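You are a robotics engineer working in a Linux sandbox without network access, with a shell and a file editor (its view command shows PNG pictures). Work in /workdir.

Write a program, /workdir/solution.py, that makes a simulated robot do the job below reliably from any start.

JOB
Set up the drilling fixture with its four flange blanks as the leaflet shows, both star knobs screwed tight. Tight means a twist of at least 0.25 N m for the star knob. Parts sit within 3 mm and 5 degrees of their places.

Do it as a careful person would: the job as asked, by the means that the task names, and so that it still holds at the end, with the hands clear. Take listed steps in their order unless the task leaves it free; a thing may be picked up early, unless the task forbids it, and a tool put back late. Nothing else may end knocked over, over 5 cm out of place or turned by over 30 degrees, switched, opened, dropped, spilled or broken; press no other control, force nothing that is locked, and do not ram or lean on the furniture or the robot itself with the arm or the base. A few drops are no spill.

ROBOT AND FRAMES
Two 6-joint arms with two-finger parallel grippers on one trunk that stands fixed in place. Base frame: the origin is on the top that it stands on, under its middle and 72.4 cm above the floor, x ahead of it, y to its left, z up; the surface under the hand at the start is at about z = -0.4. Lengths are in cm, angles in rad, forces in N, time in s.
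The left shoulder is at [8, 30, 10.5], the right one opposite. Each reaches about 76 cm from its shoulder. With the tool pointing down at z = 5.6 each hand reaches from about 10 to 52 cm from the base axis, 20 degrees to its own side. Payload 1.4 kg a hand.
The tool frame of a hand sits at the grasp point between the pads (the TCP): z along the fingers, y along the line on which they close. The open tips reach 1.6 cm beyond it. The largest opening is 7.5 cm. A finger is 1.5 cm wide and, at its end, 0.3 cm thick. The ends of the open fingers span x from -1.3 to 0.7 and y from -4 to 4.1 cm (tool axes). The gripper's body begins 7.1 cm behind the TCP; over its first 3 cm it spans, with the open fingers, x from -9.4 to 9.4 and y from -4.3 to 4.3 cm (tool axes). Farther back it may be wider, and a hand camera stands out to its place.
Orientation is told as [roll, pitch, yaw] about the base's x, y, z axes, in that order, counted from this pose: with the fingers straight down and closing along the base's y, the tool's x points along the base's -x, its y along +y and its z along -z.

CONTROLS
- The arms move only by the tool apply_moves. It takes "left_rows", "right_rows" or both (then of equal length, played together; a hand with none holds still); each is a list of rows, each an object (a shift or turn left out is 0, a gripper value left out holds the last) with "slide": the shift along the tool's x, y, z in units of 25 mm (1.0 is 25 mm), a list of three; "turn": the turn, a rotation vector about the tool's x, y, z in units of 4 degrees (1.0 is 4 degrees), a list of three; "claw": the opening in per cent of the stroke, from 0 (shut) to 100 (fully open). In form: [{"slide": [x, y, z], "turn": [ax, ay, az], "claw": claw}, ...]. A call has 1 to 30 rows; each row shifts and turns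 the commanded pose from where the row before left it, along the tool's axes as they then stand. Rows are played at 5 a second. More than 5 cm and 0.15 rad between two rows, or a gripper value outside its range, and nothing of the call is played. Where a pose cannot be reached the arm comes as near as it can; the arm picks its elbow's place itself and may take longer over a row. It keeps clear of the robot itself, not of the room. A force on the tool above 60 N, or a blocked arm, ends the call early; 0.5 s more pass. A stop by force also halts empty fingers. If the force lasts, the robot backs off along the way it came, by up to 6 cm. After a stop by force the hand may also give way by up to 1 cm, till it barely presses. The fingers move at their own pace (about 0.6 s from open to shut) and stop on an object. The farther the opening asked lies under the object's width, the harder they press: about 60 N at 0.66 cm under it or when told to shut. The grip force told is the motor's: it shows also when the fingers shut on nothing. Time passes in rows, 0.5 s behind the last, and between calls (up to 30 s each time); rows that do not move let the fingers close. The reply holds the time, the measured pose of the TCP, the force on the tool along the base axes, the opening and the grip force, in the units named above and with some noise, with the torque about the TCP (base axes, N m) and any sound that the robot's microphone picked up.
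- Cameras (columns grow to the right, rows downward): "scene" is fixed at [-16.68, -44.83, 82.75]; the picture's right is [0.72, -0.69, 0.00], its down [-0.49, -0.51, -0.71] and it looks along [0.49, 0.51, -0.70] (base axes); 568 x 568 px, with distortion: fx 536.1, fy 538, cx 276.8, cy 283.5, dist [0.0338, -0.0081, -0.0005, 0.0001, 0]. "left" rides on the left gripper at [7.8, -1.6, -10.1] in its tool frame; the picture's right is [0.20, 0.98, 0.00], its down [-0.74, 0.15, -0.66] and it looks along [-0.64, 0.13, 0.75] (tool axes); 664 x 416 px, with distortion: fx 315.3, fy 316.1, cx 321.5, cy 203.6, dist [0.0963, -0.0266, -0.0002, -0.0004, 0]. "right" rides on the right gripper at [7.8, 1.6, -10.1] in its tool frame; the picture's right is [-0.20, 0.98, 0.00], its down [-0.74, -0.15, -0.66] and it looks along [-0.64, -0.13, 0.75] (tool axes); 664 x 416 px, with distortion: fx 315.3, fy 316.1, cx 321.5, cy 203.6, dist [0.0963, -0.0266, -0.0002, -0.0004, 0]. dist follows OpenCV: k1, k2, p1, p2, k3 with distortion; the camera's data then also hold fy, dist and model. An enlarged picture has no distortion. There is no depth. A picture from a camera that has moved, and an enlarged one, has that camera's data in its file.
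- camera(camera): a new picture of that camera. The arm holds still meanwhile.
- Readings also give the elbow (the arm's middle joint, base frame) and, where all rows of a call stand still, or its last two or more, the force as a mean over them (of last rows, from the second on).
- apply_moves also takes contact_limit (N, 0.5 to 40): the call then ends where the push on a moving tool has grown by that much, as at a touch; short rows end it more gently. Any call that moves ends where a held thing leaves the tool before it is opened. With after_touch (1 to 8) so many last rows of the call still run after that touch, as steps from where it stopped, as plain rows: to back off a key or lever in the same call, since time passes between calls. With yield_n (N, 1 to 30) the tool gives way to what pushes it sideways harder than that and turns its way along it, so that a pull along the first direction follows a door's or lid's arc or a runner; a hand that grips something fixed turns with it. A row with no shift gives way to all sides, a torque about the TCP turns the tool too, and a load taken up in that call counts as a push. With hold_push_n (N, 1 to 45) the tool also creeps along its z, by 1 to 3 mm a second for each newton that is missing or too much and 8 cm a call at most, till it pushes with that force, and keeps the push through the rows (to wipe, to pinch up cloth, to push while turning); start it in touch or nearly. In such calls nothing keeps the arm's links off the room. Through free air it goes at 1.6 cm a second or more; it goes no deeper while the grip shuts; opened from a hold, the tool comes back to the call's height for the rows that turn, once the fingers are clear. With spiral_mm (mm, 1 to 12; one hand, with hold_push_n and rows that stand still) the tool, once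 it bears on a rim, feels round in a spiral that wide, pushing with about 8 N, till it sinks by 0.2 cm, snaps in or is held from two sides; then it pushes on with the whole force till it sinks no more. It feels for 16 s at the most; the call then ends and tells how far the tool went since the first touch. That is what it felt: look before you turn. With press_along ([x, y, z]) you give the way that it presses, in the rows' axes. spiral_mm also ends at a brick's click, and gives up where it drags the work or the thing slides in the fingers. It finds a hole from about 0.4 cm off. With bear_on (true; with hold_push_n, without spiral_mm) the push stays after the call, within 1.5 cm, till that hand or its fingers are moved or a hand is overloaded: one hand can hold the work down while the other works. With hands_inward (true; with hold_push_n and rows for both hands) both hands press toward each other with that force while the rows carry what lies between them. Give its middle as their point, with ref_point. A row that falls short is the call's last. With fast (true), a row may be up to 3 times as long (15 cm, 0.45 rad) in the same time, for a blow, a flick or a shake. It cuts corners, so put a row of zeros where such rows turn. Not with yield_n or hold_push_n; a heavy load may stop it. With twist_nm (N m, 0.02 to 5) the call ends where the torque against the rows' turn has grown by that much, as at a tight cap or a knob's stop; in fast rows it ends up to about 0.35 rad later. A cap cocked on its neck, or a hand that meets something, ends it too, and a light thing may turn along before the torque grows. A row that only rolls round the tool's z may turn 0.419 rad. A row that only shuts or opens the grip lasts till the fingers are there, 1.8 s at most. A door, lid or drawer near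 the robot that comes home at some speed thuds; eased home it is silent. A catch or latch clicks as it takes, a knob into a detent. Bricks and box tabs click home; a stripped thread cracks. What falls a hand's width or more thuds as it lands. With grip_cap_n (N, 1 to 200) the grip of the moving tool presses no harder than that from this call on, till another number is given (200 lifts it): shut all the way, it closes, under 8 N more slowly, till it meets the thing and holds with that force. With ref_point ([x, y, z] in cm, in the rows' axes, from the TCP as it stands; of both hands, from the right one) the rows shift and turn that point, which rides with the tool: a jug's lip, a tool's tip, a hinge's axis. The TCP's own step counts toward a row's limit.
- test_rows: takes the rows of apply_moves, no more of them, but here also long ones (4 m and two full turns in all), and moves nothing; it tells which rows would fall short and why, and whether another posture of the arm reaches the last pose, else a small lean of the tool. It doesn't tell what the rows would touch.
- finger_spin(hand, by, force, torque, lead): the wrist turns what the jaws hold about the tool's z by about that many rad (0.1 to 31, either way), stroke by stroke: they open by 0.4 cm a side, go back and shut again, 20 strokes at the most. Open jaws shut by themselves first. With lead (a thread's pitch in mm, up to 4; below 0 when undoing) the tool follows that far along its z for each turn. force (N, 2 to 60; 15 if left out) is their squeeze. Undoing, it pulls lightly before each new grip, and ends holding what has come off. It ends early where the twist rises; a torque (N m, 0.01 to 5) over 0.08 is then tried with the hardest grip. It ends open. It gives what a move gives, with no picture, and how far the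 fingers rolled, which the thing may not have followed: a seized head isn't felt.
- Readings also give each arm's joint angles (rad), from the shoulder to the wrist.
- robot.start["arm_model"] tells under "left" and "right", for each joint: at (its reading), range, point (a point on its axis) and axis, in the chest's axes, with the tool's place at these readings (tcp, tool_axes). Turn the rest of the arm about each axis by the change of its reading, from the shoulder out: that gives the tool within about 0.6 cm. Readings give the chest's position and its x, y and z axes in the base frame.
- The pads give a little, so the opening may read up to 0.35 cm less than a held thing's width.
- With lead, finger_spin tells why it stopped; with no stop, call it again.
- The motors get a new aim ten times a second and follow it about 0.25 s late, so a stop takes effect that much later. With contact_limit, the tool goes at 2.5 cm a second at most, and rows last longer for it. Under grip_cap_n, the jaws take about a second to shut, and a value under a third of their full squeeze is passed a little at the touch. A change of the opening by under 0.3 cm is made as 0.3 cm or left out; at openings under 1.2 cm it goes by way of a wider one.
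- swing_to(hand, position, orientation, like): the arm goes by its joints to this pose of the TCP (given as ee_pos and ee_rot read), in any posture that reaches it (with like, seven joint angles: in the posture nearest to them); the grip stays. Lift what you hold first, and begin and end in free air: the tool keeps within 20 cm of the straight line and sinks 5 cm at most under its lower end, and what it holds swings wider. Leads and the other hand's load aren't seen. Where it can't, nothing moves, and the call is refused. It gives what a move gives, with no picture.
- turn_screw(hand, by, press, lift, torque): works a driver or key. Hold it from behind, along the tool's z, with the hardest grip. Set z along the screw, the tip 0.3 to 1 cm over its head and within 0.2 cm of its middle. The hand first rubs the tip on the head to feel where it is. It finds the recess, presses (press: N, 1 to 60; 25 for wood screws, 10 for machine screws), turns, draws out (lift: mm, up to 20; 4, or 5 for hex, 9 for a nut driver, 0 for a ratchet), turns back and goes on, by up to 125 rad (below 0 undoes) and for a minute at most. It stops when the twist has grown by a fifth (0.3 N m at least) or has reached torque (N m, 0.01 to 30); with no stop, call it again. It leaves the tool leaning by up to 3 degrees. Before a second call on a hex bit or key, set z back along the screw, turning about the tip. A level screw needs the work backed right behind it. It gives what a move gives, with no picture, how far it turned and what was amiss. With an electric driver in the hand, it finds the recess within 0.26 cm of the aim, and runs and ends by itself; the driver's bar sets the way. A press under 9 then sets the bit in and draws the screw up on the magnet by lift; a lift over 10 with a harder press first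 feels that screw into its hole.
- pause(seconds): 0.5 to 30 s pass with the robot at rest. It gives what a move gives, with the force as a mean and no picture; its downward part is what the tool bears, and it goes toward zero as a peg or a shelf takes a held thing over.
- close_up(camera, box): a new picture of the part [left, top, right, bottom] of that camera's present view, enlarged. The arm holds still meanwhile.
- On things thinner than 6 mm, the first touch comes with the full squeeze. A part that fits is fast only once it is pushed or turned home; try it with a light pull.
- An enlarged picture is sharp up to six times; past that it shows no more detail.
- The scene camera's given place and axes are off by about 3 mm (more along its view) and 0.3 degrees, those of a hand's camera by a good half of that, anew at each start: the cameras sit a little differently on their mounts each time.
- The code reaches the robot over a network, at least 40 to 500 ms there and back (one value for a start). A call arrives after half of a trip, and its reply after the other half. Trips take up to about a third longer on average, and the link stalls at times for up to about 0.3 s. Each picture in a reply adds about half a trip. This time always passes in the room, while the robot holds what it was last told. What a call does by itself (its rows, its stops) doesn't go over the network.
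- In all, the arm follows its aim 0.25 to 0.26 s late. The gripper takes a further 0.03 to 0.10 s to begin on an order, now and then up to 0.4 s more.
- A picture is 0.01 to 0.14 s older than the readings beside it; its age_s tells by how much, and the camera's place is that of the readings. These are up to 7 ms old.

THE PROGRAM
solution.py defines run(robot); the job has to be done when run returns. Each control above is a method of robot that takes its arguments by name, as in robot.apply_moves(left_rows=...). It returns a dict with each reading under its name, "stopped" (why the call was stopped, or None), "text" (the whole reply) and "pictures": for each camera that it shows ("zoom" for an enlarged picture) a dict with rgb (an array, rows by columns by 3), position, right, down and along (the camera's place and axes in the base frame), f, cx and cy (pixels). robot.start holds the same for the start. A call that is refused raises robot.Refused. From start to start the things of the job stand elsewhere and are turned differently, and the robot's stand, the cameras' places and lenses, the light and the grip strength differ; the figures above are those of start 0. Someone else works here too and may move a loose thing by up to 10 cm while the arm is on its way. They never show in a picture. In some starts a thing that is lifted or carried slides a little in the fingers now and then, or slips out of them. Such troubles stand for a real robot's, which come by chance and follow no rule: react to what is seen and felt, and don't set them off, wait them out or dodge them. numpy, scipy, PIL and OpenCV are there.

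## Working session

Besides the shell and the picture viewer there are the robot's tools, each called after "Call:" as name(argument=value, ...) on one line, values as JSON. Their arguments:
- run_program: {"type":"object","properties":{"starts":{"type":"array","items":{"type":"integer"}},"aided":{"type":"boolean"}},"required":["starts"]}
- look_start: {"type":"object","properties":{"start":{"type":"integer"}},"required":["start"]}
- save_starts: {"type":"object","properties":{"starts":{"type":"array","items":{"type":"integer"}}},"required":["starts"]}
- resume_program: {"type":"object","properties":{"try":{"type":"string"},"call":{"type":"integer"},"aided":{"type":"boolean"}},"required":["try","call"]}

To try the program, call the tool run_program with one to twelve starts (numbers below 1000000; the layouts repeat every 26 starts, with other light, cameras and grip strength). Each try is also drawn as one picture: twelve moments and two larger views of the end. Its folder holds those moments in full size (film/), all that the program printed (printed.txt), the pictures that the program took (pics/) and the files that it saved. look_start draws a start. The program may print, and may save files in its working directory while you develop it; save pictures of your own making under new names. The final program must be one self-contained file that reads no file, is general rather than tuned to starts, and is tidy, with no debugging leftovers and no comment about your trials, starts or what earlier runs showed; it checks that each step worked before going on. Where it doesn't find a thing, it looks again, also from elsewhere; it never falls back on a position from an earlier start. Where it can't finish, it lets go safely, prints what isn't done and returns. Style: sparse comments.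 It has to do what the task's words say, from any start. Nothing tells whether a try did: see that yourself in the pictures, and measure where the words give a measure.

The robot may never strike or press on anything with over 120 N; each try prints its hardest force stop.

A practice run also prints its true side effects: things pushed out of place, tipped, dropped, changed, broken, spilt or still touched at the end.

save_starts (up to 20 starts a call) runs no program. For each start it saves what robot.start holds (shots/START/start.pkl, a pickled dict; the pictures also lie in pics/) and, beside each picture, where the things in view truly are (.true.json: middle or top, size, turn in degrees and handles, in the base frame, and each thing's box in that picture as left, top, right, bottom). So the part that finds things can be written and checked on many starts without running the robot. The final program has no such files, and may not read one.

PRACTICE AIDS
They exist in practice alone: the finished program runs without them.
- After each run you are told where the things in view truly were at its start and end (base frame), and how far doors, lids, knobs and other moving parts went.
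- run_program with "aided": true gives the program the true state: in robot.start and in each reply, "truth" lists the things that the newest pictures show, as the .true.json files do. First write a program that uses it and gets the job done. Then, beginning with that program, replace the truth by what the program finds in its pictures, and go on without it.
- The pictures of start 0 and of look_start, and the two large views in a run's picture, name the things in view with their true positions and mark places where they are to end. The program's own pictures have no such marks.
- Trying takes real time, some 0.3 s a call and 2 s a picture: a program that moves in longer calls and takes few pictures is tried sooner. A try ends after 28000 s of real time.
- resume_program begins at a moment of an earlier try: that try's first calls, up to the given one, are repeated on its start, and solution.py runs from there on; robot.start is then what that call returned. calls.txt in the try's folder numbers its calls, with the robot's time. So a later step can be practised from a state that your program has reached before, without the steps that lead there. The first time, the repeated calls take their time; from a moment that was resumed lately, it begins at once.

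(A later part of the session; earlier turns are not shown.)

Call:
run_program(starts=[34,40,41,42,43,45,49,50,51,65])

```text
start 34: the program ran to its end; ended at 1483 s after 822 calls; force stops 0; side effects: none; picture: runs/030_start34/film.png
truly, at the start (base frame, cm): locating pin middle [31.2, 53.8, 1.8], turned 167.0 degrees; flange blank middle [17.0, 17.2, 1.0], turned 21.0 degrees; locating pin middle [38.9, 41.3, 1.8], turned 109.0 degrees; flange blank middle [15.3, -18.0, 1.0], turned -106.0 degrees; locating pin middle [38.1, 26.7, 1.8], turned -59.0 degrees; flange blank middle [22.7, -9.5, 1.0], turned -173.0 degrees; locating pin middle [35.9, 34.4, 1.5], turned -157.0 degrees; flange blank middle [5.3, -15.9, 1.0], turned 42.0 degrees; tooling ball middle [52.6, 10.5, 2.5], turned 83.0 degrees; brass setting puck middle [51.0, 50.9, 1.9], turned -43.0 degrees; lift spring middle [23.3, 36.2, 1.5], turned 80.0 degrees; bridge clamp middle [10.7, -1.9, 0.9], turned 106.0 degrees; thick washer middle [58.6, 38.8, 0.3], turned -143.0 degrees; lift spring middle [48.9, 7.2, 1.5], turned -19.0 degrees; bridge clamp middle [23.3, -28.0, 0.9], turned -36.0 degrees; thick washer middle [36.4, 47.7, 0.3], turned 20.0 degrees
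truly, at the end (base frame, cm): locating pin middle [40.6, 15.5, 2.6], turned 139.0 degrees; flange blank middle [31.8, 17.8, 4.2], turned 8.0 degrees; locating pin middle [31.9, 17.8, 2.6], turned 76.0 degrees; flange blank middle [37.0, 1.9, 4.2], turned -76.0 degrees; flange blank middle [40.6, 15.5, 4.2], turned -100.0 degrees; flange blank middle [28.3, 4.2, 4.2], turned 114.0 degrees; tooling ball middle [30.1, 11.1, 3.3], turned 68.0 degrees; brass setting puck middle [38.8, 8.7, 2.7], turned -104.0 degrees; lift spring middle [36.3, 16.7, 3.7], turned 80.0 degrees; bridge clamp middle [36.2, 16.7, 5.7], turned 165.0 degrees; thick washer middle [32.6, 3.1, 7.0], turned 173.0 degrees; lift spring middle [32.6, 3.1, 3.7], turned -29.0 degrees; bridge clamp middle [32.6, 3.1, 5.7], turned -15.0 degrees; thick washer middle [36.3, 16.7, 7.0], turned -27.0 degrees; star knob middle [36.3, 16.7, 8.6], turned 126.0 degrees; star knob middle [32.7, 3.1, 8.6], turned -75.0 degrees
A star knob is tight at 0.62 N m.
A star knob is tight at 0.52 N m.
real 2236 calls 822 troubles 0 leant 0 blocked 0

start 40: the program ran to its end; ended at 2870 s after 1285 calls; force stops 0; side effects: none; picture: runs/030_start40/film.png
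truly, at the start (base frame, cm): locating pin middle [11.7, 6.3, 1.4], turned 66.0 degrees; flange blank middle [4.8, -51.2, 0.6], turned -133.0 degrees; locating pin middle [21.9, 9.1, 1.4], turned -80.0 degrees; flange blank middle [11.9, -42.0, 0.6], turned 18.0 degrees; locating pin middle [18.3, -15.0, 1.4], turned 89.0 degrees; flange blank middle [20.5, -53.8, 0.6], turned -169.0 degrees; locating pin middle [42.6, -30.1, 1.4], turned -82.0 degrees; flange blank middle [15.4, -65.5, 0.6], turned -56.0 degrees; tooling ball middle [47.6, 17.2, 2.1], turned 10.0 degrees; brass setting puck middle [23.1, 1.2, 1.5], turned 24.0 degrees; lift spring middle [16.5, -24.4, 1.1], turned 27.0 degrees; bridge clamp middle [43.8, -51.6, 0.5], turned 77.0 degrees; thick washer middle [43.0, -14.6, -0.1], turned -88.0 degrees; lift spring middle [32.7, 17.3, 1.1], turned -69.0 degrees; bridge clamp middle [56.9, -58.2, 0.5], turned -173.0 degrees; thick washer middle [5.8, 14.6, -0.1], turned -22.0 degrees
truly, at the end (base frame, cm): flange blank middle [25.2, -21.9, 3.8], turned -43.0 degrees; flange blank middle [34.2, -22.7, 3.8], turned 77.0 degrees; flange blank middle [24.0, -35.8, 3.8], turned -110.0 degrees; flange blank middle [32.9, -36.6, 3.8], turned -11.0 degrees; tooling ball middle [24.6, -28.9, 2.9], turned -54.0 degrees; brass setting puck middle [33.6, -29.6, 2.3], turned -40.0 degrees; bridge clamp middle [29.7, -22.2, 5.3], turned -5.0 degrees; lift spring middle [29.7, -22.3, 3.3], turned -96.0 degrees; bridge clamp middle [28.5, -36.3, 5.3], turned 175.0 degrees; star knob middle [28.5, -36.2, 8.2], turned 15.0 degrees; star knob middle [29.7, -22.3, 8.2], turned 28.0 degrees
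A star knob is tight at 0.52 N m.
A star knob is tight at 0.52 N m.
real 4151 calls 1285 troubles 15 leant 0 blocked 0

start 41: the program ran to its end; ended at 1539 s after 839 calls; force stops 0; side effects: none; picture: runs/030_start41/film.png
truly, at the start (base frame, cm): locating pin middle [53.9, 18.2, 1.3], turned -95.0 degrees; flange blank middle [51.8, -22.9, 0.9], turned 40.0 degrees; locating pin middle [42.0, -4.7, 1.6], turned 170.0 degrees; flange blank middle [16.9, -28.1, 0.9], turned -83.0 degrees; locating pin middle [57.3, 3.3, 1.6], turned 38.0 degrees; flange blank middle [27.4, -45.7, 0.9], turned 152.0 degrees; locating pin middle [15.1, 0.3, 1.6], turned 147.0 degrees; flange blank middle [20.8, -36.5, 0.9], turned 95.0 degrees; tooling ball middle [47.6, -14.0, 2.4], turned -107.0 degrees; brass setting puck middle [23.8, 15.1, 1.7], turned 168.0 degrees; lift spring middle [56.8, 11.8, 1.3], turned 25.0 degrees; bridge clamp middle [46.2, -37.5, 1.0], turned 54.0 degrees; thick washer middle [30.0, 6.1, 0.2], turned -44.0 degrees; lift spring middle [48.5, -3.5, 1.3], turned 169.0 degrees; bridge clamp middle [59.5, -50.1, 0.7], turned 75.0 degrees; thick washer middle [22.8, 5.5, 0.2], turned 152.0 degrees
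truly, at the end (base frame, cm): locating pin middle [40.2, -11.9, 2.4], turned -121.0 degrees; flange blank middle [39.3, -25.9, 4.1], turned 11.0 degrees; flange blank middle [30.4, -25.3, 4.1], turned -143.0 degrees; locating pin middle [31.3, -11.3, 2.4], turned 23.0 degrees; flange blank middle [40.2, -12.0, 4.1], turned -121.0 degrees; flange blank middle [31.2, -11.4, 4.1], turned 78.0 degrees; tooling ball middle [30.9, -18.4, 3.2], turned -108.0 degrees; brass setting puck middle [39.8, -18.9, 2.5], turned 121.0 degrees; lift spring middle [35.8, -11.6, 3.5], turned -19.0 degrees; bridge clamp middle [34.8, -25.7, 5.5], turned -4.0 degrees; thick washer middle [35.9, -11.7, 6.8], turned -89.0 degrees; lift spring middle [34.9, -25.6, 3.5], turned 132.0 degrees; bridge clamp middle [35.7, -11.7, 5.5], turned 176.0 degrees; thick washer middle [34.9, -25.6, 6.8], turned 92.0 degrees; star knob middle [34.9, -25.6, 8.4], turned -140.0 degrees; star knob middle [35.8, -11.6, 8.4], turned -7.0 degrees
A star knob is tight at 0.62 N m.
A star knob is tight at 0.62 N m.
real 2117 calls 839 troubles 1 leant 0 blocked 0

start 42: the program ran to its end; ended at 1676 s after 851 calls; force stops 0; side effects: none; picture: runs/030_start42/film.png
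truly, at the start (base frame, cm): locating pin middle [32.5, 38.7, 1.3], turned 118.0 degrees; flange blank middle [13.0, -7.7, 0.8], turned -130.0 degrees; locating pin middle [59.5, 45.5, 1.5], turned 68.0 degrees; flange blank middle [22.2, 4.3, 0.8], turned -94.0 degrees; flange blank middle [49.9, 11.6, 0.8], turned -149.0 degrees; locating pin middle [31.0, 44.4, 1.5], turned -76.0 degrees; flange blank middle [26.1, -12.8, 0.8], turned -53.0 degrees; tooling ball middle [46.7, 35.9, 2.3], turned -116.0 degrees; brass setting puck middle [24.4, 28.9, 1.6], turned -113.0 degrees; lift spring middle [13.0, 33.2, 1.3], turned 83.0 degrees; bridge clamp middle [15.5, 22.3, 0.6], turned 49.0 degrees; thick washer middle [16.9, 46.1, 0.1], turned -37.0 degrees; lift spring middle [55.3, 31.2, 1.3], turned -162.0 degrees; bridge clamp middle [9.8, 10.4, 0.6], turned -149.0 degrees; thick washer middle [25.9, 39.7, 0.1], turned -42.0 degrees; star knob middle [49.5, 21.9, 0.9], turned 177.0 degrees
truly, at the end (base frame, cm): locating pin middle [40.1, 12.9, 2.3], turned -114.0 degrees; flange blank middle [40.2, 12.9, 4.0], turned -113.0 degrees; flange blank middle [42.5, 26.7, 4.0], turned -19.0 degrees; locating pin middle [33.6, 28.2, 2.3], turned 122.0 degrees; flange blank middle [33.6, 28.2, 4.0], turned -121.0 degrees; locating pin middle [42.5, 26.7, 2.3], turned -90.0 degrees; flange blank middle [31.3, 14.4, 4.0], turned 56.0 degrees; tooling ball middle [32.4, 21.2, 3.1], turned 168.0 degrees; brass setting puck middle [41.3, 19.8, 2.4], turned -125.0 degrees; lift spring middle [38.0, 27.5, 3.5], turned 9.0 degrees; bridge clamp middle [35.8, 13.7, 5.4], turned -10.0 degrees; thick washer middle [35.7, 13.6, 6.8], turned -83.0 degrees; lift spring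 middle [35.7, 13.7, 3.5], turned 166.0 degrees; bridge clamp middle [38.1, 27.4, 5.4], turned -10.0 degrees; thick washer middle [38.1, 27.5, 6.8], turned -85.0 degrees; star knob middle [38.0, 27.4, 8.4], turned 167.0 degrees
A star knob is tight at 0.69 N m.
A star knob is tight at 0.60 N m.
real 2412 calls 851 troubles 3 leant 0 blocked 0

start 43: the program ran to its end; ended at 1563 s after 870 calls; force stops 0; side effects: none; picture: runs/030_start43/film.png
truly, at the start (base frame, cm): locating pin middle [24.1, 1.4, 0.9], turned 27.0 degrees; flange blank middle [38.0, -36.8, 0.1], turned 101.0 degrees; locating pin middle [23.1, -10.8, 0.9], turned -32.0 degrees; flange blank middle [39.1, -49.2, 0.1], turned -146.0 degrees; locating pin middle [42.0, 3.9, 0.7], turned 21.0 degrees; flange blank middle [46.8, -42.9, 0.1], turned 16.0 degrees; locating pin middle [42.7, 22.7, 0.6], turned 8.0 degrees; flange blank middle [22.3, -20.9, 0.1], turned 11.0 degrees; tooling ball middle [45.1, 17.9, 1.6], turned 27.0 degrees; brass setting puck middle [53.1, -6.9, 1.0], turned -91.0 degrees; lift spring middle [38.5, -30.4, 0.6], turned -27.0 degrees; bridge clamp middle [57.2, -51.6, 0.0], turned -172.0 degrees; thick washer middle [22.2, 1.0, -0.6], turned 113.0 degrees; lift spring middle [12.6, -13.1, 0.6], turned 19.0 degrees; bridge clamp middle [52.8, -26.4, 0.0], turned -145.0 degrees; thick washer middle [22.3, 15.4, -0.6], turned -153.0 degrees
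truly, at the end (base frame, cm): flange blank middle [45.4, -18.9, 3.3], turned 103.0 degrees; flange blank middle [36.7, -21.2, 3.3], turned -101.0 degrees; flange blank middle [41.9, -5.4, 3.3], turned 95.0 degrees; locating pin middle [41.9, -5.4, 1.7], turned -19.0 degrees; flange blank middle [33.1, -7.6, 3.3], turned 0.0 degrees; tooling ball middle [35.0, -14.4, 2.4], turned -18.0 degrees; brass setting puck middle [43.7, -12.2, 1.8], turned -91.0 degrees; lift spring middle [37.6, -6.5, 2.8], turned -38.0 degrees; bridge clamp middle [41.0, -20.0, 4.8], turned -166.0 degrees; thick washer middle [41.1, -20.0, 6.1], turned 97.0 degrees; lift spring middle [41.1, -20.1, 2.8], turned -68.0 degrees; bridge clamp middle [37.5, -6.6, 4.8], turned -166.0 degrees; thick washer middle [37.5, -6.4, 6.1], turned 164.0 degrees; star knob middle [41.1, -20.1, 7.7], turned -19.0 degrees; star knob middle [37.6, -6.5, 7.7], turned -125.0 degrees; clamp rest middle [55.3, -37.1, -0.4], turned -76.0 degrees
A star knob is tight at 0.53 N m.
A star knob is tight at 0.57 N m.
real 2321 calls 870 troubles 0 leant 0 blocked 0

start 45: the program ran to its end; ended at 1535 s after 785 calls; force stops 0; side effects: none; picture: runs/030_start45/film.png
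truly, at the start (base frame, cm): locating pin middle [50.2, 2.6, 1.9], turned -93.0 degrees; flange blank middle [36.7, -9.5, 1.1], turned -143.0 degrees; locating pin middle [65.8, 42.1, 1.9], turned 60.0 degrees; flange blank middle [12.5, -7.6, 1.1], turned 124.0 degrees; locating pin middle [51.1, 44.1, 1.9], turned 30.0 degrees; flange blank middle [3.1, -13.7, 1.1], turned 34.0 degrees; locating pin middle [55.8, 13.7, 1.9], turned -158.0 degrees; flange blank middle [12.8, 8.8, 1.1], turned -103.0 degrees; tooling ball middle [54.2, 6.5, 2.6], turned -80.0 degrees; brass setting puck middle [60.9, 19.4, 2.0], turned -105.0 degrees; lift spring middle [37.6, 30.1, 1.6], turned -58.0 degrees; bridge clamp middle [23.4, -18.6, 1.6], turned -121.0 degrees; thick washer middle [31.5, 30.7, 0.4], turned -5.0 degrees; lift spring middle [23.6, 36.7, 1.6], turned -113.0 degrees; bridge clamp middle [28.6, -21.7, 1.6], turned -121.0 degrees; thick washer middle [49.0, 16.0, 0.4], turned 77.0 degrees
truly, at the end (base frame, cm): locating pin middle [33.9, 0.7, 2.7], turned -19.0 degrees; flange blank middle [35.0, 17.3, 4.3], turned -113.0 degrees; locating pin middle [35.0, 17.3, 2.7], turned 17.0 degrees; flange blank middle [42.2, 11.9, 4.3], turned -176.0 degrees; locating pin middle [42.2, 11.9, 2.6], turned -1.0 degrees; flange blank middle [26.7, 6.1, 4.3], turned 93.0 degrees; locating pin middle [26.7, 6.0, 2.7], turned -174.0 degrees; flange blank middle [33.9, 0.7, 4.3], turned -46.0 degrees; tooling ball middle [30.9, 11.6, 3.4], turned -94.0 degrees; brass setting puck middle [38.1, 6.3, 2.8], turned -119.0 degrees; lift spring middle [38.6, 14.6, 3.8], turned -118.0 degrees; bridge clamp middle [30.4, 3.4, 5.7], turned -37.0 degrees; thick washer middle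 [38.7, 14.6, 7.1], turned -51.0 degrees; lift spring middle [30.3, 3.3, 3.8], turned -145.0 degrees; bridge clamp middle [38.7, 14.7, 5.7], turned -37.0 degrees; thick washer middle [30.3, 3.4, 7.1], turned -13.0 degrees
A star knob is tight at 0.54 N m.
A star knob is tight at 0.55 N m.
real 2046 calls 785 troubles 2 leant 0 blocked 0

start 49: the program ran to its end; ended at 1710 s after 852 calls; force stops 0; side effects: none; picture: runs/030_start49/film.png
truly, at the start (base frame, cm): locating pin middle [26.0, 19.6, 0.9], turned 3.0 degrees; flange blank middle [19.9, -34.8, 0.1], turned -136.0 degrees; locating pin middle [6.3, 14.0, 0.9], turned -85.0 degrees; flange blank middle [16.2, -58.0, 0.1], turned -76.0 degrees; locating pin middle [47.8, -7.5, 0.9], turned -116.0 degrees; flange blank middle [62.7, -41.4, 0.1], turned 63.0 degrees; locating pin middle [27.9, -4.7, 0.6], turned -142.0 degrees; flange blank middle [22.7, -26.2, 0.1], turned -170.0 degrees; tooling ball middle [27.6, -1.1, 1.6], turned 152.0 degrees; brass setting puck middle [50.1, 21.0, 1.0], turned -6.0 degrees; lift spring middle [26.6, 5.9, 0.6], turned -26.0 degrees; bridge clamp middle [51.2, -31.3, 0.0], turned -59.0 degrees; thick washer middle [24.6, -14.8, -0.6], turned -171.0 degrees; lift spring middle [12.1, 11.7, 0.6], turned -38.0 degrees; bridge clamp middle [42.4, -60.4, 0.0], turned -154.0 degrees; thick washer middle [21.1, -6.2, -0.6], turned 12.0 degrees
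truly, at the end (base frame, cm): locating pin middle [30.6, -14.3, 1.7], turned 158.0 degrees; flange blank middle [41.0, -27.3, 3.3], turned -78.0 degrees; locating pin middle [39.5, -13.4, 1.7], turned -105.0 degrees; flange blank middle [32.0, -28.2, 3.3], turned 0.0 degrees; locating pin middle [41.0, -27.3, 1.7], turned -160.0 degrees; flange blank middle [30.7, -14.3, 3.3], turned 62.0 degrees; locating pin middle [32.1, -28.3, 1.7], turned 45.0 degrees; flange blank middle [39.6, -13.4, 3.3], turned -97.0 degrees; tooling ball middle [31.4, -21.3, 2.4], turned 105.0 degrees; brass setting puck middle [40.3, -20.3, 1.8], turned -66.0 degrees; lift spring middle [36.6, -27.7, 2.8], turned -82.0 degrees; bridge clamp middle [35.1, -13.8, 4.8], turned 6.0 degrees; thick washer middle [36.5, -27.8, 6.1], turned -173.0 degrees; lift spring middle [35.1, -13.8, 2.8], turned -101.0 degrees; bridge clamp middle [36.6, -27.8, 4.8], turned -174.0 degrees; thick washer middle [35.1, -13.9, 6.1], turned -34.0 degrees
A star knob is tight at 0.57 N m.
A star knob is tight at 0.61 N m.
real 2556 calls 852 troubles 3 leant 0 blocked 0

start 50: the program ran to its end; ended at 1910 s after 1106 calls; force stops 0; side effects: none; picture: runs/030_start50/film.png
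truly, at the start (base frame, cm): locating pin middle [42.2, 1.5, 1.0], turned -89.0 degrees; flange blank middle [16.2, 25.7, 0.3], turned -133.0 degrees; locating pin middle [47.7, 12.4, 1.0], turned 23.0 degrees; flange blank middle [19.8, 16.4, 0.3], turned -137.0 degrees; locating pin middle [46.2, 24.2, 1.0], turned 27.0 degrees; flange blank middle [7.9, 8.1, 0.3], turned -19.0 degrees; locating pin middle [49.4, 2.6, 1.0], turned -147.0 degrees; flange blank middle [0.8, -10.8, 0.3], turned -154.0 degrees; tooling ball middle [61.9, 35.6, 1.8], turned 177.0 degrees; brass setting puck middle [35.0, 25.8, 1.1], turned 105.0 degrees; lift spring middle [43.9, 43.3, 0.7], turned 143.0 degrees; bridge clamp middle [30.7, -9.0, 0.1], turned -159.0 degrees; thick washer middle [64.3, 42.8, -0.4], turned -131.0 degrees; lift spring middle [25.1, 21.4, 0.7], turned -134.0 degrees; bridge clamp middle [-8.6, 17.9, 0.1], turned -123.0 degrees; thick washer middle [60.2, 46.5, -0.4], turned -168.0 degrees
truly, at the end (base frame, cm): flange blank middle [36.0, 16.4, 3.5], turned -120.0 degrees; locating pin middle [41.0, 9.0, 1.8], turned -36.0 degrees; flange blank middle [41.0, 9.0, 3.5], turned -92.0 degrees; locating pin middle [29.6, 1.0, 1.8], turned 14.0 degrees; flange blank middle [24.4, 8.5, 3.5], turned -64.0 degrees; flange blank middle [29.6, 1.0, 3.5], turned -49.0 degrees; tooling ball middle [30.2, 12.4, 2.6], turned 164.0 degrees; brass setting puck middle [35.3, 5.0, 1.9], turned 75.0 degrees; lift spring middle [38.5, 12.7, 2.9], turned 157.0 degrees; bridge clamp middle [27.0, 4.8, 4.9], turned 125.0 degrees; thick washer middle [27.0, 4.7, 6.3], turned 154.0 degrees; lift spring middle [26.9, 4.8, 2.9], turned -164.0 degrees; bridge clamp middle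 [38.4, 12.7, 4.9], turned -55.0 degrees; thick washer middle [38.4, 12.6, 6.3], turned 113.0 degrees; star knob middle [38.5, 12.7, 7.9], turned -120.0 degrees; star knob middle [27.0, 4.7, 8.8], turned 147.0 degrees
Stopped: a knob does not come tight.
Not done: tighten 2 x knob
real 2884 calls 1106 troubles 3 leant 0 blocked 0

start 51: the program ran to its end; ended at 1438 s after 859 calls; force stops 0; side effects: none; picture: runs/030_start51/film.png
truly, at the start (base frame, cm): locating pin middle [12.4, 14.2, 0.9], turned -1.0 degrees; flange blank middle [18.1, -47.1, 0.1], turned -52.0 degrees; locating pin middle [47.4, -13.1, 0.9], turned 24.0 degrees; locating pin middle [18.1, -1.9, 0.9], turned -79.0 degrees; flange blank middle [19.8, -14.3, 0.1], turned 105.0 degrees; locating pin middle [53.3, 13.9, 0.9], turned -4.0 degrees; flange blank middle [48.0, -61.5, 0.1], turned 1.0 degrees; tooling ball middle [33.0, 0.6, 1.6], turned 113.0 degrees; brass setting puck middle [25.7, -2.0, 1.0], turned -21.0 degrees; lift spring middle [20.3, -32.2, 0.6], turned 154.0 degrees; bridge clamp middle [37.6, -47.1, 0.0], turned -92.0 degrees; thick washer middle [41.7, -8.9, -0.6], turned 136.0 degrees; lift spring middle [33.1, 9.7, 0.6], turned 107.0 degrees; bridge clamp middle [50.4, -48.1, 0.6], turned -82.0 degrees; thick washer middle [54.4, -16.9, -0.6], turned -91.0 degrees; star knob middle [13.1, 5.0, 0.2], turned -62.0 degrees
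truly, at the end (base frame, cm): locating pin middle [31.9, -31.1, 1.7], turned -106.0 degrees; flange blank middle [40.9, -31.1, 3.3], turned -20.0 degrees; locating pin middle [40.9, -31.1, 1.7], turned -8.0 degrees; flange blank middle [41.0, -17.2, 3.3], turned 17.0 degrees; flange blank middle [31.9, -31.1, 3.3], turned 58.0 degrees; locating pin middle [32.0, -17.1, 1.7], turned -22.0 degrees; flange blank middle [32.0, -17.1, 3.3], turned 60.0 degrees; tooling ball middle [32.0, -24.0, 2.4], turned -122.0 degrees; brass setting puck middle [41.0, -24.1, 1.8], turned -71.0 degrees; lift spring middle [36.5, -17.0, 2.8], turned 138.0 degrees; bridge clamp middle [36.4, -31.1, 4.8], turned -1.0 degrees; thick washer middle [36.4, -31.1, 6.1], turned 63.0 degrees; lift spring middle [36.4, -31.1, 2.8], turned 46.0 degrees; bridge clamp middle [36.5, -17.1, 4.8], turned -1.0 degrees; thick washer middle [36.5, -17.0, 6.1], turned -123.0 degrees; star knob middle [36.4, -31.1, 7.7], turned 179.0 degrees
A star knob is tight at 0.55 N m.
A star knob is tight at 0.56 N m.
real 2043 calls 859 troubles 3 leant 0 blocked 0

start 65: the program ran to its end; ended at 1970 s after 954 calls; force stops 0; side effects: none; picture: runs/030_start65/film.png
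truly, at the start (base frame, cm): locating pin middle [34.9, 34.4, 1.5], turned -1.0 degrees; flange blank middle [6.5, -11.0, 0.8], turned 153.0 degrees; locating pin middle [40.7, 31.1, 1.5], turned 65.0 degrees; flange blank middle [0.6, 12.1, 0.8], turned 35.0 degrees; locating pin middle [32.3, 23.9, 1.5], turned 166.0 degrees; flange blank middle [18.9, 16.9, 0.8], turned 132.0 degrees; locating pin middle [39.1, -9.5, 1.5], turned -24.0 degrees; flange blank middle [13.5, 8.5, 0.8], turned -8.0 degrees; tooling ball middle [69.8, 21.8, 0.8], turned -113.0 degrees; brass setting puck middle [60.8, 35.0, 2.2], turned -95.0 degrees; lift spring middle [48.4, 5.4, 1.3], turned 76.0 degrees; bridge clamp middle [16.4, -18.7, 0.8], turned -133.0 degrees; thick washer middle [43.1, 44.3, 0.1], turned -155.0 degrees; lift spring middle [47.8, 38.9, 1.3], turned -159.0 degrees; bridge clamp middle [23.5, -7.9, 0.7], turned -24.0 degrees; thick washer middle [41.5, 23.9, 0.1], turned 26.0 degrees
truly, at the end (base frame, cm): locating pin middle [34.0, 16.8, 2.3], turned -62.0 degrees; flange blank middle [40.7, 10.8, 4.0], turned -117.0 degrees; locating pin middle [40.7, 10.8, 2.3], turned 53.0 degrees; flange blank middle [24.7, 6.5, 4.0], turned 125.0 degrees; flange blank middle [34.0, 16.8, 4.0], turned 133.0 degrees; flange blank middle [31.2, 0.4, 4.0], turned 37.0 degrees; tooling ball middle [29.3, 11.7, 3.1], turned -78.0 degrees; brass setting puck middle [36.1, 5.6, 2.4], turned -125.0 degrees; lift spring middle [28.0, 3.4, 3.5], turned 48.0 degrees; bridge clamp middle [27.9, 3.5, 5.4], turned -43.0 degrees; thick washer middle [37.4, 13.8, 6.8], turned 127.0 degrees; lift spring middle [37.4, 13.9, 3.5], turned 158.0 degrees; bridge clamp middle [37.4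, 13.9, 5.4], turned -43.0 degrees; thick washer middle [28.0, 3.4, 6.8], turned 41.0 degrees; star knob middle [37.4, 13.8, 8.4], turned 73.0 degrees; star knob middle [28.0, 3.4, 8.4], turned -118.0 degrees
A star knob is tight at 0.54 N m.
A star knob is tight at 0.62 N m.
real 2876 calls 954 troubles 0 leant 0 blocked 0
```

```bash
cd /workdir; n=$(grep -n REACH runs/030_start50/log.txt | head -1 | cut -d: -f1); tail -n +$n runs/030_start50/log.txt | grep -v -E "travel|plate|settle" | cut -c1-130 | head -90
```

```text
793 1390s REACH left lean 7 stroke 180 price 4.7 gap 0.90
795 1398s   swing 3.14 twist 0.06 3.98 [5.6, -2.6, 0.9] off -1.2 -0.5 -1.8 -0. -1. -0.4;
799 1413s   swing 3.14 twist 0.10 3.98 [4.1, -1.5, 1.8] off -0.4 -0.6 -1.4 0.1 -0.4 -0.3;
803 1429s   swing 3.14 twist 0.10 3.98 [2.9, -2.3, 1.9] off -1.6 -0.2 -2.1 0.1 -0.4 0. ;
807 1445s   swing 3.14 twist 0.06 3.98 [3.0, -2.5, 1.3] off -2. -0.6 -2.2 0. -0.8 -0.1;
811 1460s   swing 3.14 twist 0.07 3.98 [0.4, 0.6, -0.5] off -1.4 -0.5 -1.5 0.3 -0.5 -0.5;
815 1478s   swing 3.14 twist 0.07 3.98 [1.5, -1.4, 0.1] off -2.2 -0.6 -2. 0.3 -0.5 -0.3;
819 1495s   swing 3.14 twist 0.08 3.98 [0.5, -0.8, -0.2] off -1. -0.4 -2.2 0.4 -0.5 -0.1;
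826 1508s   DONE knob 0.78 1.00 0.4 0.4 0.1 -0. -0.1 0.7;
833 1520s REACH left lean 7 stroke 180 price 4.5 gap 0.38
835 1523s STOP stopped in row 4 (left hand): the torque grew by the amount asked; the commanded pose is now the measured one
835 1523s   swing 3.14 twist -0.06 3.98 [-0.1, 2.0, 0.8] off -5.7 -0.9 -0.7 -21.6 1.9 -173.3;
841 1529s   DONE knob 0.75 1.00 0. -0.1 0.1 0.2 -0. -4.9;
842 1533s REACH left lean 7 stroke 180 price 4.5 gap 0.40
844 1541s   swing 3.14 twist 0.03 3.98 [6.7, -2.7, 5.2] off 0.9 -0.1 0.4 -0.6 -0.2 -0.3;
848 1556s   swing 3.14 twist 0.06 3.98 [7.0, -3.0, 4.5] off 1.4 -0.2 0.9 -0.3 -0.3 -0.5;
852 1567s STOP stopped in row 4 (left hand): the torque grew by the amount asked; the commanded pose is now the measured one
852 1567s   swing 3.14 twist -0.04 3.98 [1.2, 2.2, 3.2] off -7.3 -0.5 0.8 -21.9 0.1 -166.5;
858 1573s   DONE knob 0.78 1.00 0.3 -0. -0.2 0.2 -0. -11. ;
861 1576s   DONE knob 0.77 1.00 0.3 0.3 -0.1 -0.1 0.2 -0.1;
862 1580s REACH left lean -0 stroke 180 price 4.8 gap 0.22
863 1581s   swing 0.05 twist 0.01 5.38 [-4.2, 1.8, -2.2] off 1.7 1.5 0.8 -0.4 0.1 0.5;
864 1582s   swing 0.10 twist 0.02 5.38 [-4.7, 2.1, -1.9] off 0.8 1.6 0.5 -0. 0.3 0. ;
865 1583s   swing 0.16 twist 0.05 5.38 [-4.3, 2.2, -1.6] off 0.5 1.9 0.8 -0.3 -0. 0.2;
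868 1587s   swing 0.05 twist 0.10 3.98 [-5.2, 2.9, -0.2] off 0.8 -0.1 1. -0.1 -0. 0. ;
869 1589s   swing 0.10 twist 0.06 3.98 [-4.5, 0.8, -0.1] off 0.5 -0.3 1. 0.1 0.1 -0.3;
870 1590s   swing 0.16 twist 0.06 3.98 [-4.0, 0.9, -0.7] off 0.4 -0.3 1. 0. -0. -0.3;
871 1591s   swing 0.21 twist 0.10 3.98 [-2.6, 1.4, 0.3] off 0.5 -0.5 1. 0.1 0. -0.4;
872 1592s   swing 0.26 twist 0.08 3.98 [-2.8, 2.2, -0.5] off 0.3 -0.3 1.1 -0. -0. -0.1;
873 1594s   swing 0.31 twist 0.09 3.98 [-2.4, 1.0, 0.1] off 0.4 -0.7 0.9 0.2 -0. -0.5;
874 1595s   swing 0.37 twist 0.04 3.98 [-5.8, 1.0, -0.7] off 0.4 -0.3 1.2 -0. -0.1 -0.1;
875 1596s   swing 0.42 twist 0.09 3.98 [-3.9, 1.5, -1.1] off 0.5 -0.9 1. 0.2 0. -0.5;
876 1597s   swing 0.47 twist 0.08 3.98 [-4.6, 1.7, 0.5] off 0.4 -0.6 1.1 0. -0.1 -0.1;
877 1599s   swing 0.52 twist 0.10 3.98 [-5.9, 2.8, -0.1] off 0.4 -1.1 1. 0.1 0. 0.2;
878 1600s   swing 0.58 twist 0.10 3.98 [-3.0, 2.6, -0.4] off -0. -0.7 1. -0.1 0.1 0.2;
879 1601s   swing 0.63 twist 0.06 3.98 [-2.5, 1.8, -0.5] off 0.3 -1. 0.7 0.1 0. -0.5;
880 1602s   swing 0.68 twist 0.04 3.98 [-6.0, 2.9, -0.1] off 0.2 -0.8 1. -0. 0. 0.1;
881 1604s   swing 0.73 twist 0.08 3.98 [-4.9, 2.4, 0.0] off 0.2 -1. 0.9 0. 0.2 -0.1;
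882 1605s   swing 0.79 twist 0.04 3.98 [-1.3, -0.6, -0.9] off -0.3 -1. 0.1 0. -0.2 -0.2;
887 1611s   DONE knob 0.76 1.00 0.5 0.3 -0.4 -0.5 0. -0.3;
891 1619s REACH left lean -0 stroke 180 price 4.9 gap 0.18
892 1620s   swing 0.05 twist 0.06 5.38 [-4.5, 1.4, -1.4] off -0.2 1.3 -0.2 -0.4 0.2 0.2;
893 1621s   swing 0.10 twist 0.02 5.38 [-4.1, 2.2, -0.5] off -0.1 0.5 -0.6 -0.1 -0. 0.3;
894 1623s   swing 0.16 twist 0.01 5.38 [-4.4, 1.2, -1.6] off 0.4 0.5 -0.2 0.1 0.3 0.2;
897 1627s   swing 0.05 twist 0.07 3.98 [-0.2, -0.4, -1.2] off 1.4 -0.3 1.3 -0.2 0.1 -0.7;
898 1628s   swing 0.10 twist 0.11 3.98 [-2.7, -0.3, -0.4] off 0.7 0.8 1.1 -0.1 0.3 -0.9;
899 1629s   swing 0.16 twist 0.06 3.98 [-2.9, 0.5, -0.7] off 1.8 0.2 1.1 -0.1 0.1 -0.4;
900 1630s   swing 0.21 twist 0.11 3.98 [-2.7, -0.4, 0.2] off 1.3 0.5 1. 0. 0.1 -0.7;
901 1632s   swing 0.26 twist 0.09 3.98 [-2.7, 2.3, 0.1] off 1.7 -0.1 1. -0.1 0.1 0.1;
902 1633s   swing 0.31 twist 0.10 3.98 [-4.6, -0.5, -0.1] off 1.4 0.2 1. -0. 0.1 -0.3;
903 1634s   swing 0.37 twist 0.09 3.98 [-5.4, 1.4, 0.1] off 1.6 0. 1.1 -0. 0.1 -0.1;
904 1636s   swing 0.42 twist 0.09 3.98 [-5.1, 1.4, 1.3] off 1.7 -0.2 1.1 -0. 0.1 -0.2;
905 1637s   swing 0.47 twist 0.08 3.98 [-5.5, 1.9, 0.8] off 1.6 -0.2 1.1 0. 0.1 0.1;
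906 1638s   swing 0.52 twist 0.06 3.98 [-6.6, 2.8, -0.6] off 1.7 -0.3 1.2 -0. 0.2 -0.1;
907 1639s   swing 0.58 twist 0.06 3.98 [-4.8, 2.1, 1.2] off 1.7 -0.4 1.3 -0. 0.2 0.1;
908 1640s   swing 0.63 twist 0.03 3.98 [-5.4, 2.6, -0.3] off 1.5 -0.4 1.3 0. 0.2 -0.2;
909 1642s   swing 0.68 twist 0.08 3.98 [-5.2, 2.2, -1.2] off 1.5 -0.6 1.2 0. 0.1 -0.2;
910 1643s   swing 0.73 twist 0.11 3.98 [-3.2, 1.1, -0.6] off 1.5 -0.4 1.3 0.1 0. -0.2;
911 1644s   swing 0.79 twist 0.08 3.98 [-4.5, 1.0, 0.3] off 1.5 -0.4 1.2 -0. 0.3 -0. ;
916 1650s   DONE knob 0.77 1.00 0.3 0.1 0.1 -0.3 0.1 -0.2;
920 1658s REACH left lean -0 stroke 180 price 4.9 gap 0.19
921 1659s   swing 0.05 twist 0.03 5.38 [-4.1, 2.3, -1.9] off 1. 2.9 2.8 -0.8 0.3 -0.1;
922 1661s   swing 0.10 twist 0.06 5.38 [-4.6, 2.3, -1.6] off 2.3 2.9 2.6 -0.4 0.5 0.5;
923 1662s   swing 0.16 twist 0.06 5.38 [-4.3, 2.0, -2.7] off 0.9 2.2 2.9 -0.5 0.5 0.4;
926 1666s   swing 0.05 twist 0.05 3.98 [-6.5, 1.2, -0.5] off 1.3 0.8 2. -0.4 0.5 0.2;
927 1667s   swing 0.10 twist 0.07 3.98 [-6.3, 3.6, 0.4] off 2.9 -0. 2. -0.4 0.5 0.5;
928 1668s   swing 0.16 twist 0.09 3.98 [-6.2, 2.1, -0.4] off 1.4 0.7 2.2 -0.4 0.7 0.1;
929 1670s   swing 0.21 twist 0.09 3.98 [-2.3, 1.6, -4.3] off 2.3 -0.5 0.9 -0. 0.4 -0.5;
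930 1671s   swing 0.26 twist 0.07 3.98 [-7.5, 2.6, -0.6] off 2.8 0.1 1.9 -0.4 0.7 0.6;
931 1672s   swing 0.31 twist 0.05 3.98 [-3.7, -0.1, -2.2] off 1.2 0.1 1.4 -0. 0.4 -0.9;
932 1674s   swing 0.37 twist 0.01 3.98 [-4.8, 2.5, 0.0] off 2.8 -0.4 1.9 -0.2 0.5 -0.1;
933 1675s   swing 0.42 twist 0.06 3.98 [-3.0, -0.6, -0.1] off 2. 0.4 2. -0.1 0.4 -0.7;
934 1676s   swing 0.47 twist 0.06 3.98 [-1.7, -0.4, 0.7] off 2.4 -0.5 1.7 -0.1 0.4 -0.3;
935 1677s   swing 0.52 twist 0.05 3.98 [-5.9, 2.4, 0.2] off 2.8 -0.3 1.9 -0.3 0.7 0.4;
936 1678s   swing 0.58 twist 0.06 3.98 [-3.0, 1.8, 0.5] off 1.9 -0.8 1.6 -0. 0.5 -0.2;
937 1680s   swing 0.63 twist 0.06 3.98 [-6.0, 2.7, 0.3] off 2.7 -0.6 1.8 -0.2 0.8 0.1;
938 1681s   swing 0.68 twist 0.13 3.98 [2.3, -0.6, -0.2] off 2. -1.2 0.7 0.1 0.3 -0.3;
939 1682s   swing 0.73 twist 0.05 3.98 [-5.9, 3.8, 0.4] off 2.5 -0.7 2. -0.2 0.9 0.4;
940 1683s   swing 0.79 twist 0.06 3.98 [1.7, -1.1, 0.4] off 1.6 -1. 0.4 0.1 0.5 -0.3;
945 1690s   DONE knob 0.78 1.00 0.3 0.4 -0.2 -0.2 0.1 0.3;
946 1693s REACH left lean -0 stroke 180 price 4.9 gap 0.17
947 1694s   swing 0.05 twist 0.02 5.38 [-0.7, 0.4, 1.7] off 0.9 0.8 3. -0.6 0.4 0.2;
948 1695s   swing 0.10 twist 0.04 5.38 [1.2, 0.5, -1.7] off -0.9 -0.9 -2.3 0.3 -0.3 0.2;
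949 1697s   swing 0.16 twist 0.04 5.38 [-4.5, 2.1, -1.9] off 0.4 0.2 1.4 -0.6 0.6 0.4;
952 1701s   swing 0.05 twist 0.05 3.98 [-4.0, 0.5, -0.1] off 1. -0.2 0.5 -0.4 0.2 -0.2;
953 1702s   swing 0.10 twist 0.02 3.98 [-5.7, 2.4, 0.7] off 0.7 -0.6 0.6 -0.4 0.2 0.3;
954 1703s   swing 0.16 twist 0.08 3.98 [1.0, -1.8, -1.1] off 0.7 -0.4 -0.6 -0. 0.1 -0.9;
955 1704s   swing 0.21 twist 0.09 3.98 [-6.6, 3.3, -0.1] off 1.3 -0.3 0.5 -0.5 0.4 0.7;
956 1706s   swing 0.26 twist 0.10 3.98 [1.5, -2.4, 0.5] off 0.1 -0. -0.5 -0.1 0.2 -0.8;
957 1707s   swing 0.31 twist 0.08 3.98 [-6.3, 3.3, 0.8] off 0.8 -0.6 0.6 -0.2 0.2 0.7;
```

```bash
cd /workdir && for d in runs/030*; do echo "== $d"; grep -E "Trying|TEXT|STOP" $d/log.txt | grep -v "torque grew" | cut -c1-150; done
```

```text
== runs/030_start34
408 663s TEXT right hand out of reach, approached as far as the arm can: row 3 (row 3: the arm would meet the robot's body; short by 0.3 cm and 0.0 ra
== runs/030_start40
355 554s STOP stopped in row 6 (right hand): the held thing left the tool; the commanded pose is now the measured one
355 554s PRINT Trying again: the right hand was held up (stopped in row 6 (right hand): the held thing left the tool; the commanded pose is now the me
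443 673s STOP stopped in row 6 (right hand): the held thing left the tool; the commanded pose is now the measured one
443 673s PRINT Trying again: the right hand was held up (stopped in row 6 (right hand): the held thing left the tool; the commanded pose is now the me
463 701s PRINT Trying again: the clamp is not where it was
480 744s PRINT Trying again: the clamp is not where it was
515 856s PRINT Trying again: the clamp is not where it was
566 992s PRINT Trying again: the clamp is not where it was
626 1173s PRINT Trying again: the clamp is not where it was
689 1378s PRINT Trying again: the clamp is not where it was
753 1567s PRINT Trying again: the clamp is not where it was
818 1750s PRINT Trying again: the clamp is not where it was
885 1945s PRINT Trying again: the clamp is not where it was
1003 2211s PRINT Trying again: the washer is not where it was
1006 2229s PRINT Trying again: the washer is not where it was
1009 2236s PRINT Trying again: the washer is not where it was
1012 2248s PRINT Trying again: the washer is not where it was
== runs/030_start41
600 921s PRINT Trying again: the knob is not where it was
== runs/030_start42
72 226s PRINT Trying again: the pin is not where it was
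407 774s STOP stopped in row 5 (left hand): the held thing left the tool; the commanded pose is now the measured one
407 774s PRINT Trying again: the left arm fell short (stopped in row 5 (left hand): the held thing left the tool; the commanded pose is now the measur
706 1271s PRINT Trying again: the left hand does not get there
== runs/030_start43
== runs/030_start45
411 698s PRINT Trying again: the clamp is not where it was
454 766s PRINT Trying again: the left hand does not get there
== runs/030_start49
120 274s PRINT Trying again: the pin is not where it was
124 290s PRINT Trying again: the pin is not where it was
127 302s PRINT Trying again: the pin is not where it was
== runs/030_start50
190 364s STOP stopped in row 6 (left hand): the held thing left the tool; the commanded pose is now the measured one
190 364s PRINT Trying again: the left arm fell short (stopped in row 6 (left hand): the held thing left the tool; the commanded pose is now the measur
227 499s TEXT left hand out of reach, approached as far as the arm can: row 4 (row 4: the arm would meet the other arm; short by 1.2 cm and 0.035 rad)
227 499s PRINT Trying again: the left arm fell short (None)
249 545s PRINT Trying again: the left hand does not get there
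== runs/030_start51
178 287s STOP stopped in row 8 (right hand): the held thing left the tool; the commanded pose is now the measured one
178 287s PRINT Trying again: the right hand was held up (stopped in row 8 (right hand): the held thing left the tool; the commanded pose is now the me
442 652s STOP stopped in row 4 (right hand): the held thing left the tool; the commanded pose is now the measured one
442 652s PRINT Trying again: the right arm fell short (stopped in row 4 (right hand): the held thing left the tool; the commanded pose is now the meas
492 718s PRINT Trying again: the right hand does not get there
== runs/030_start65
```

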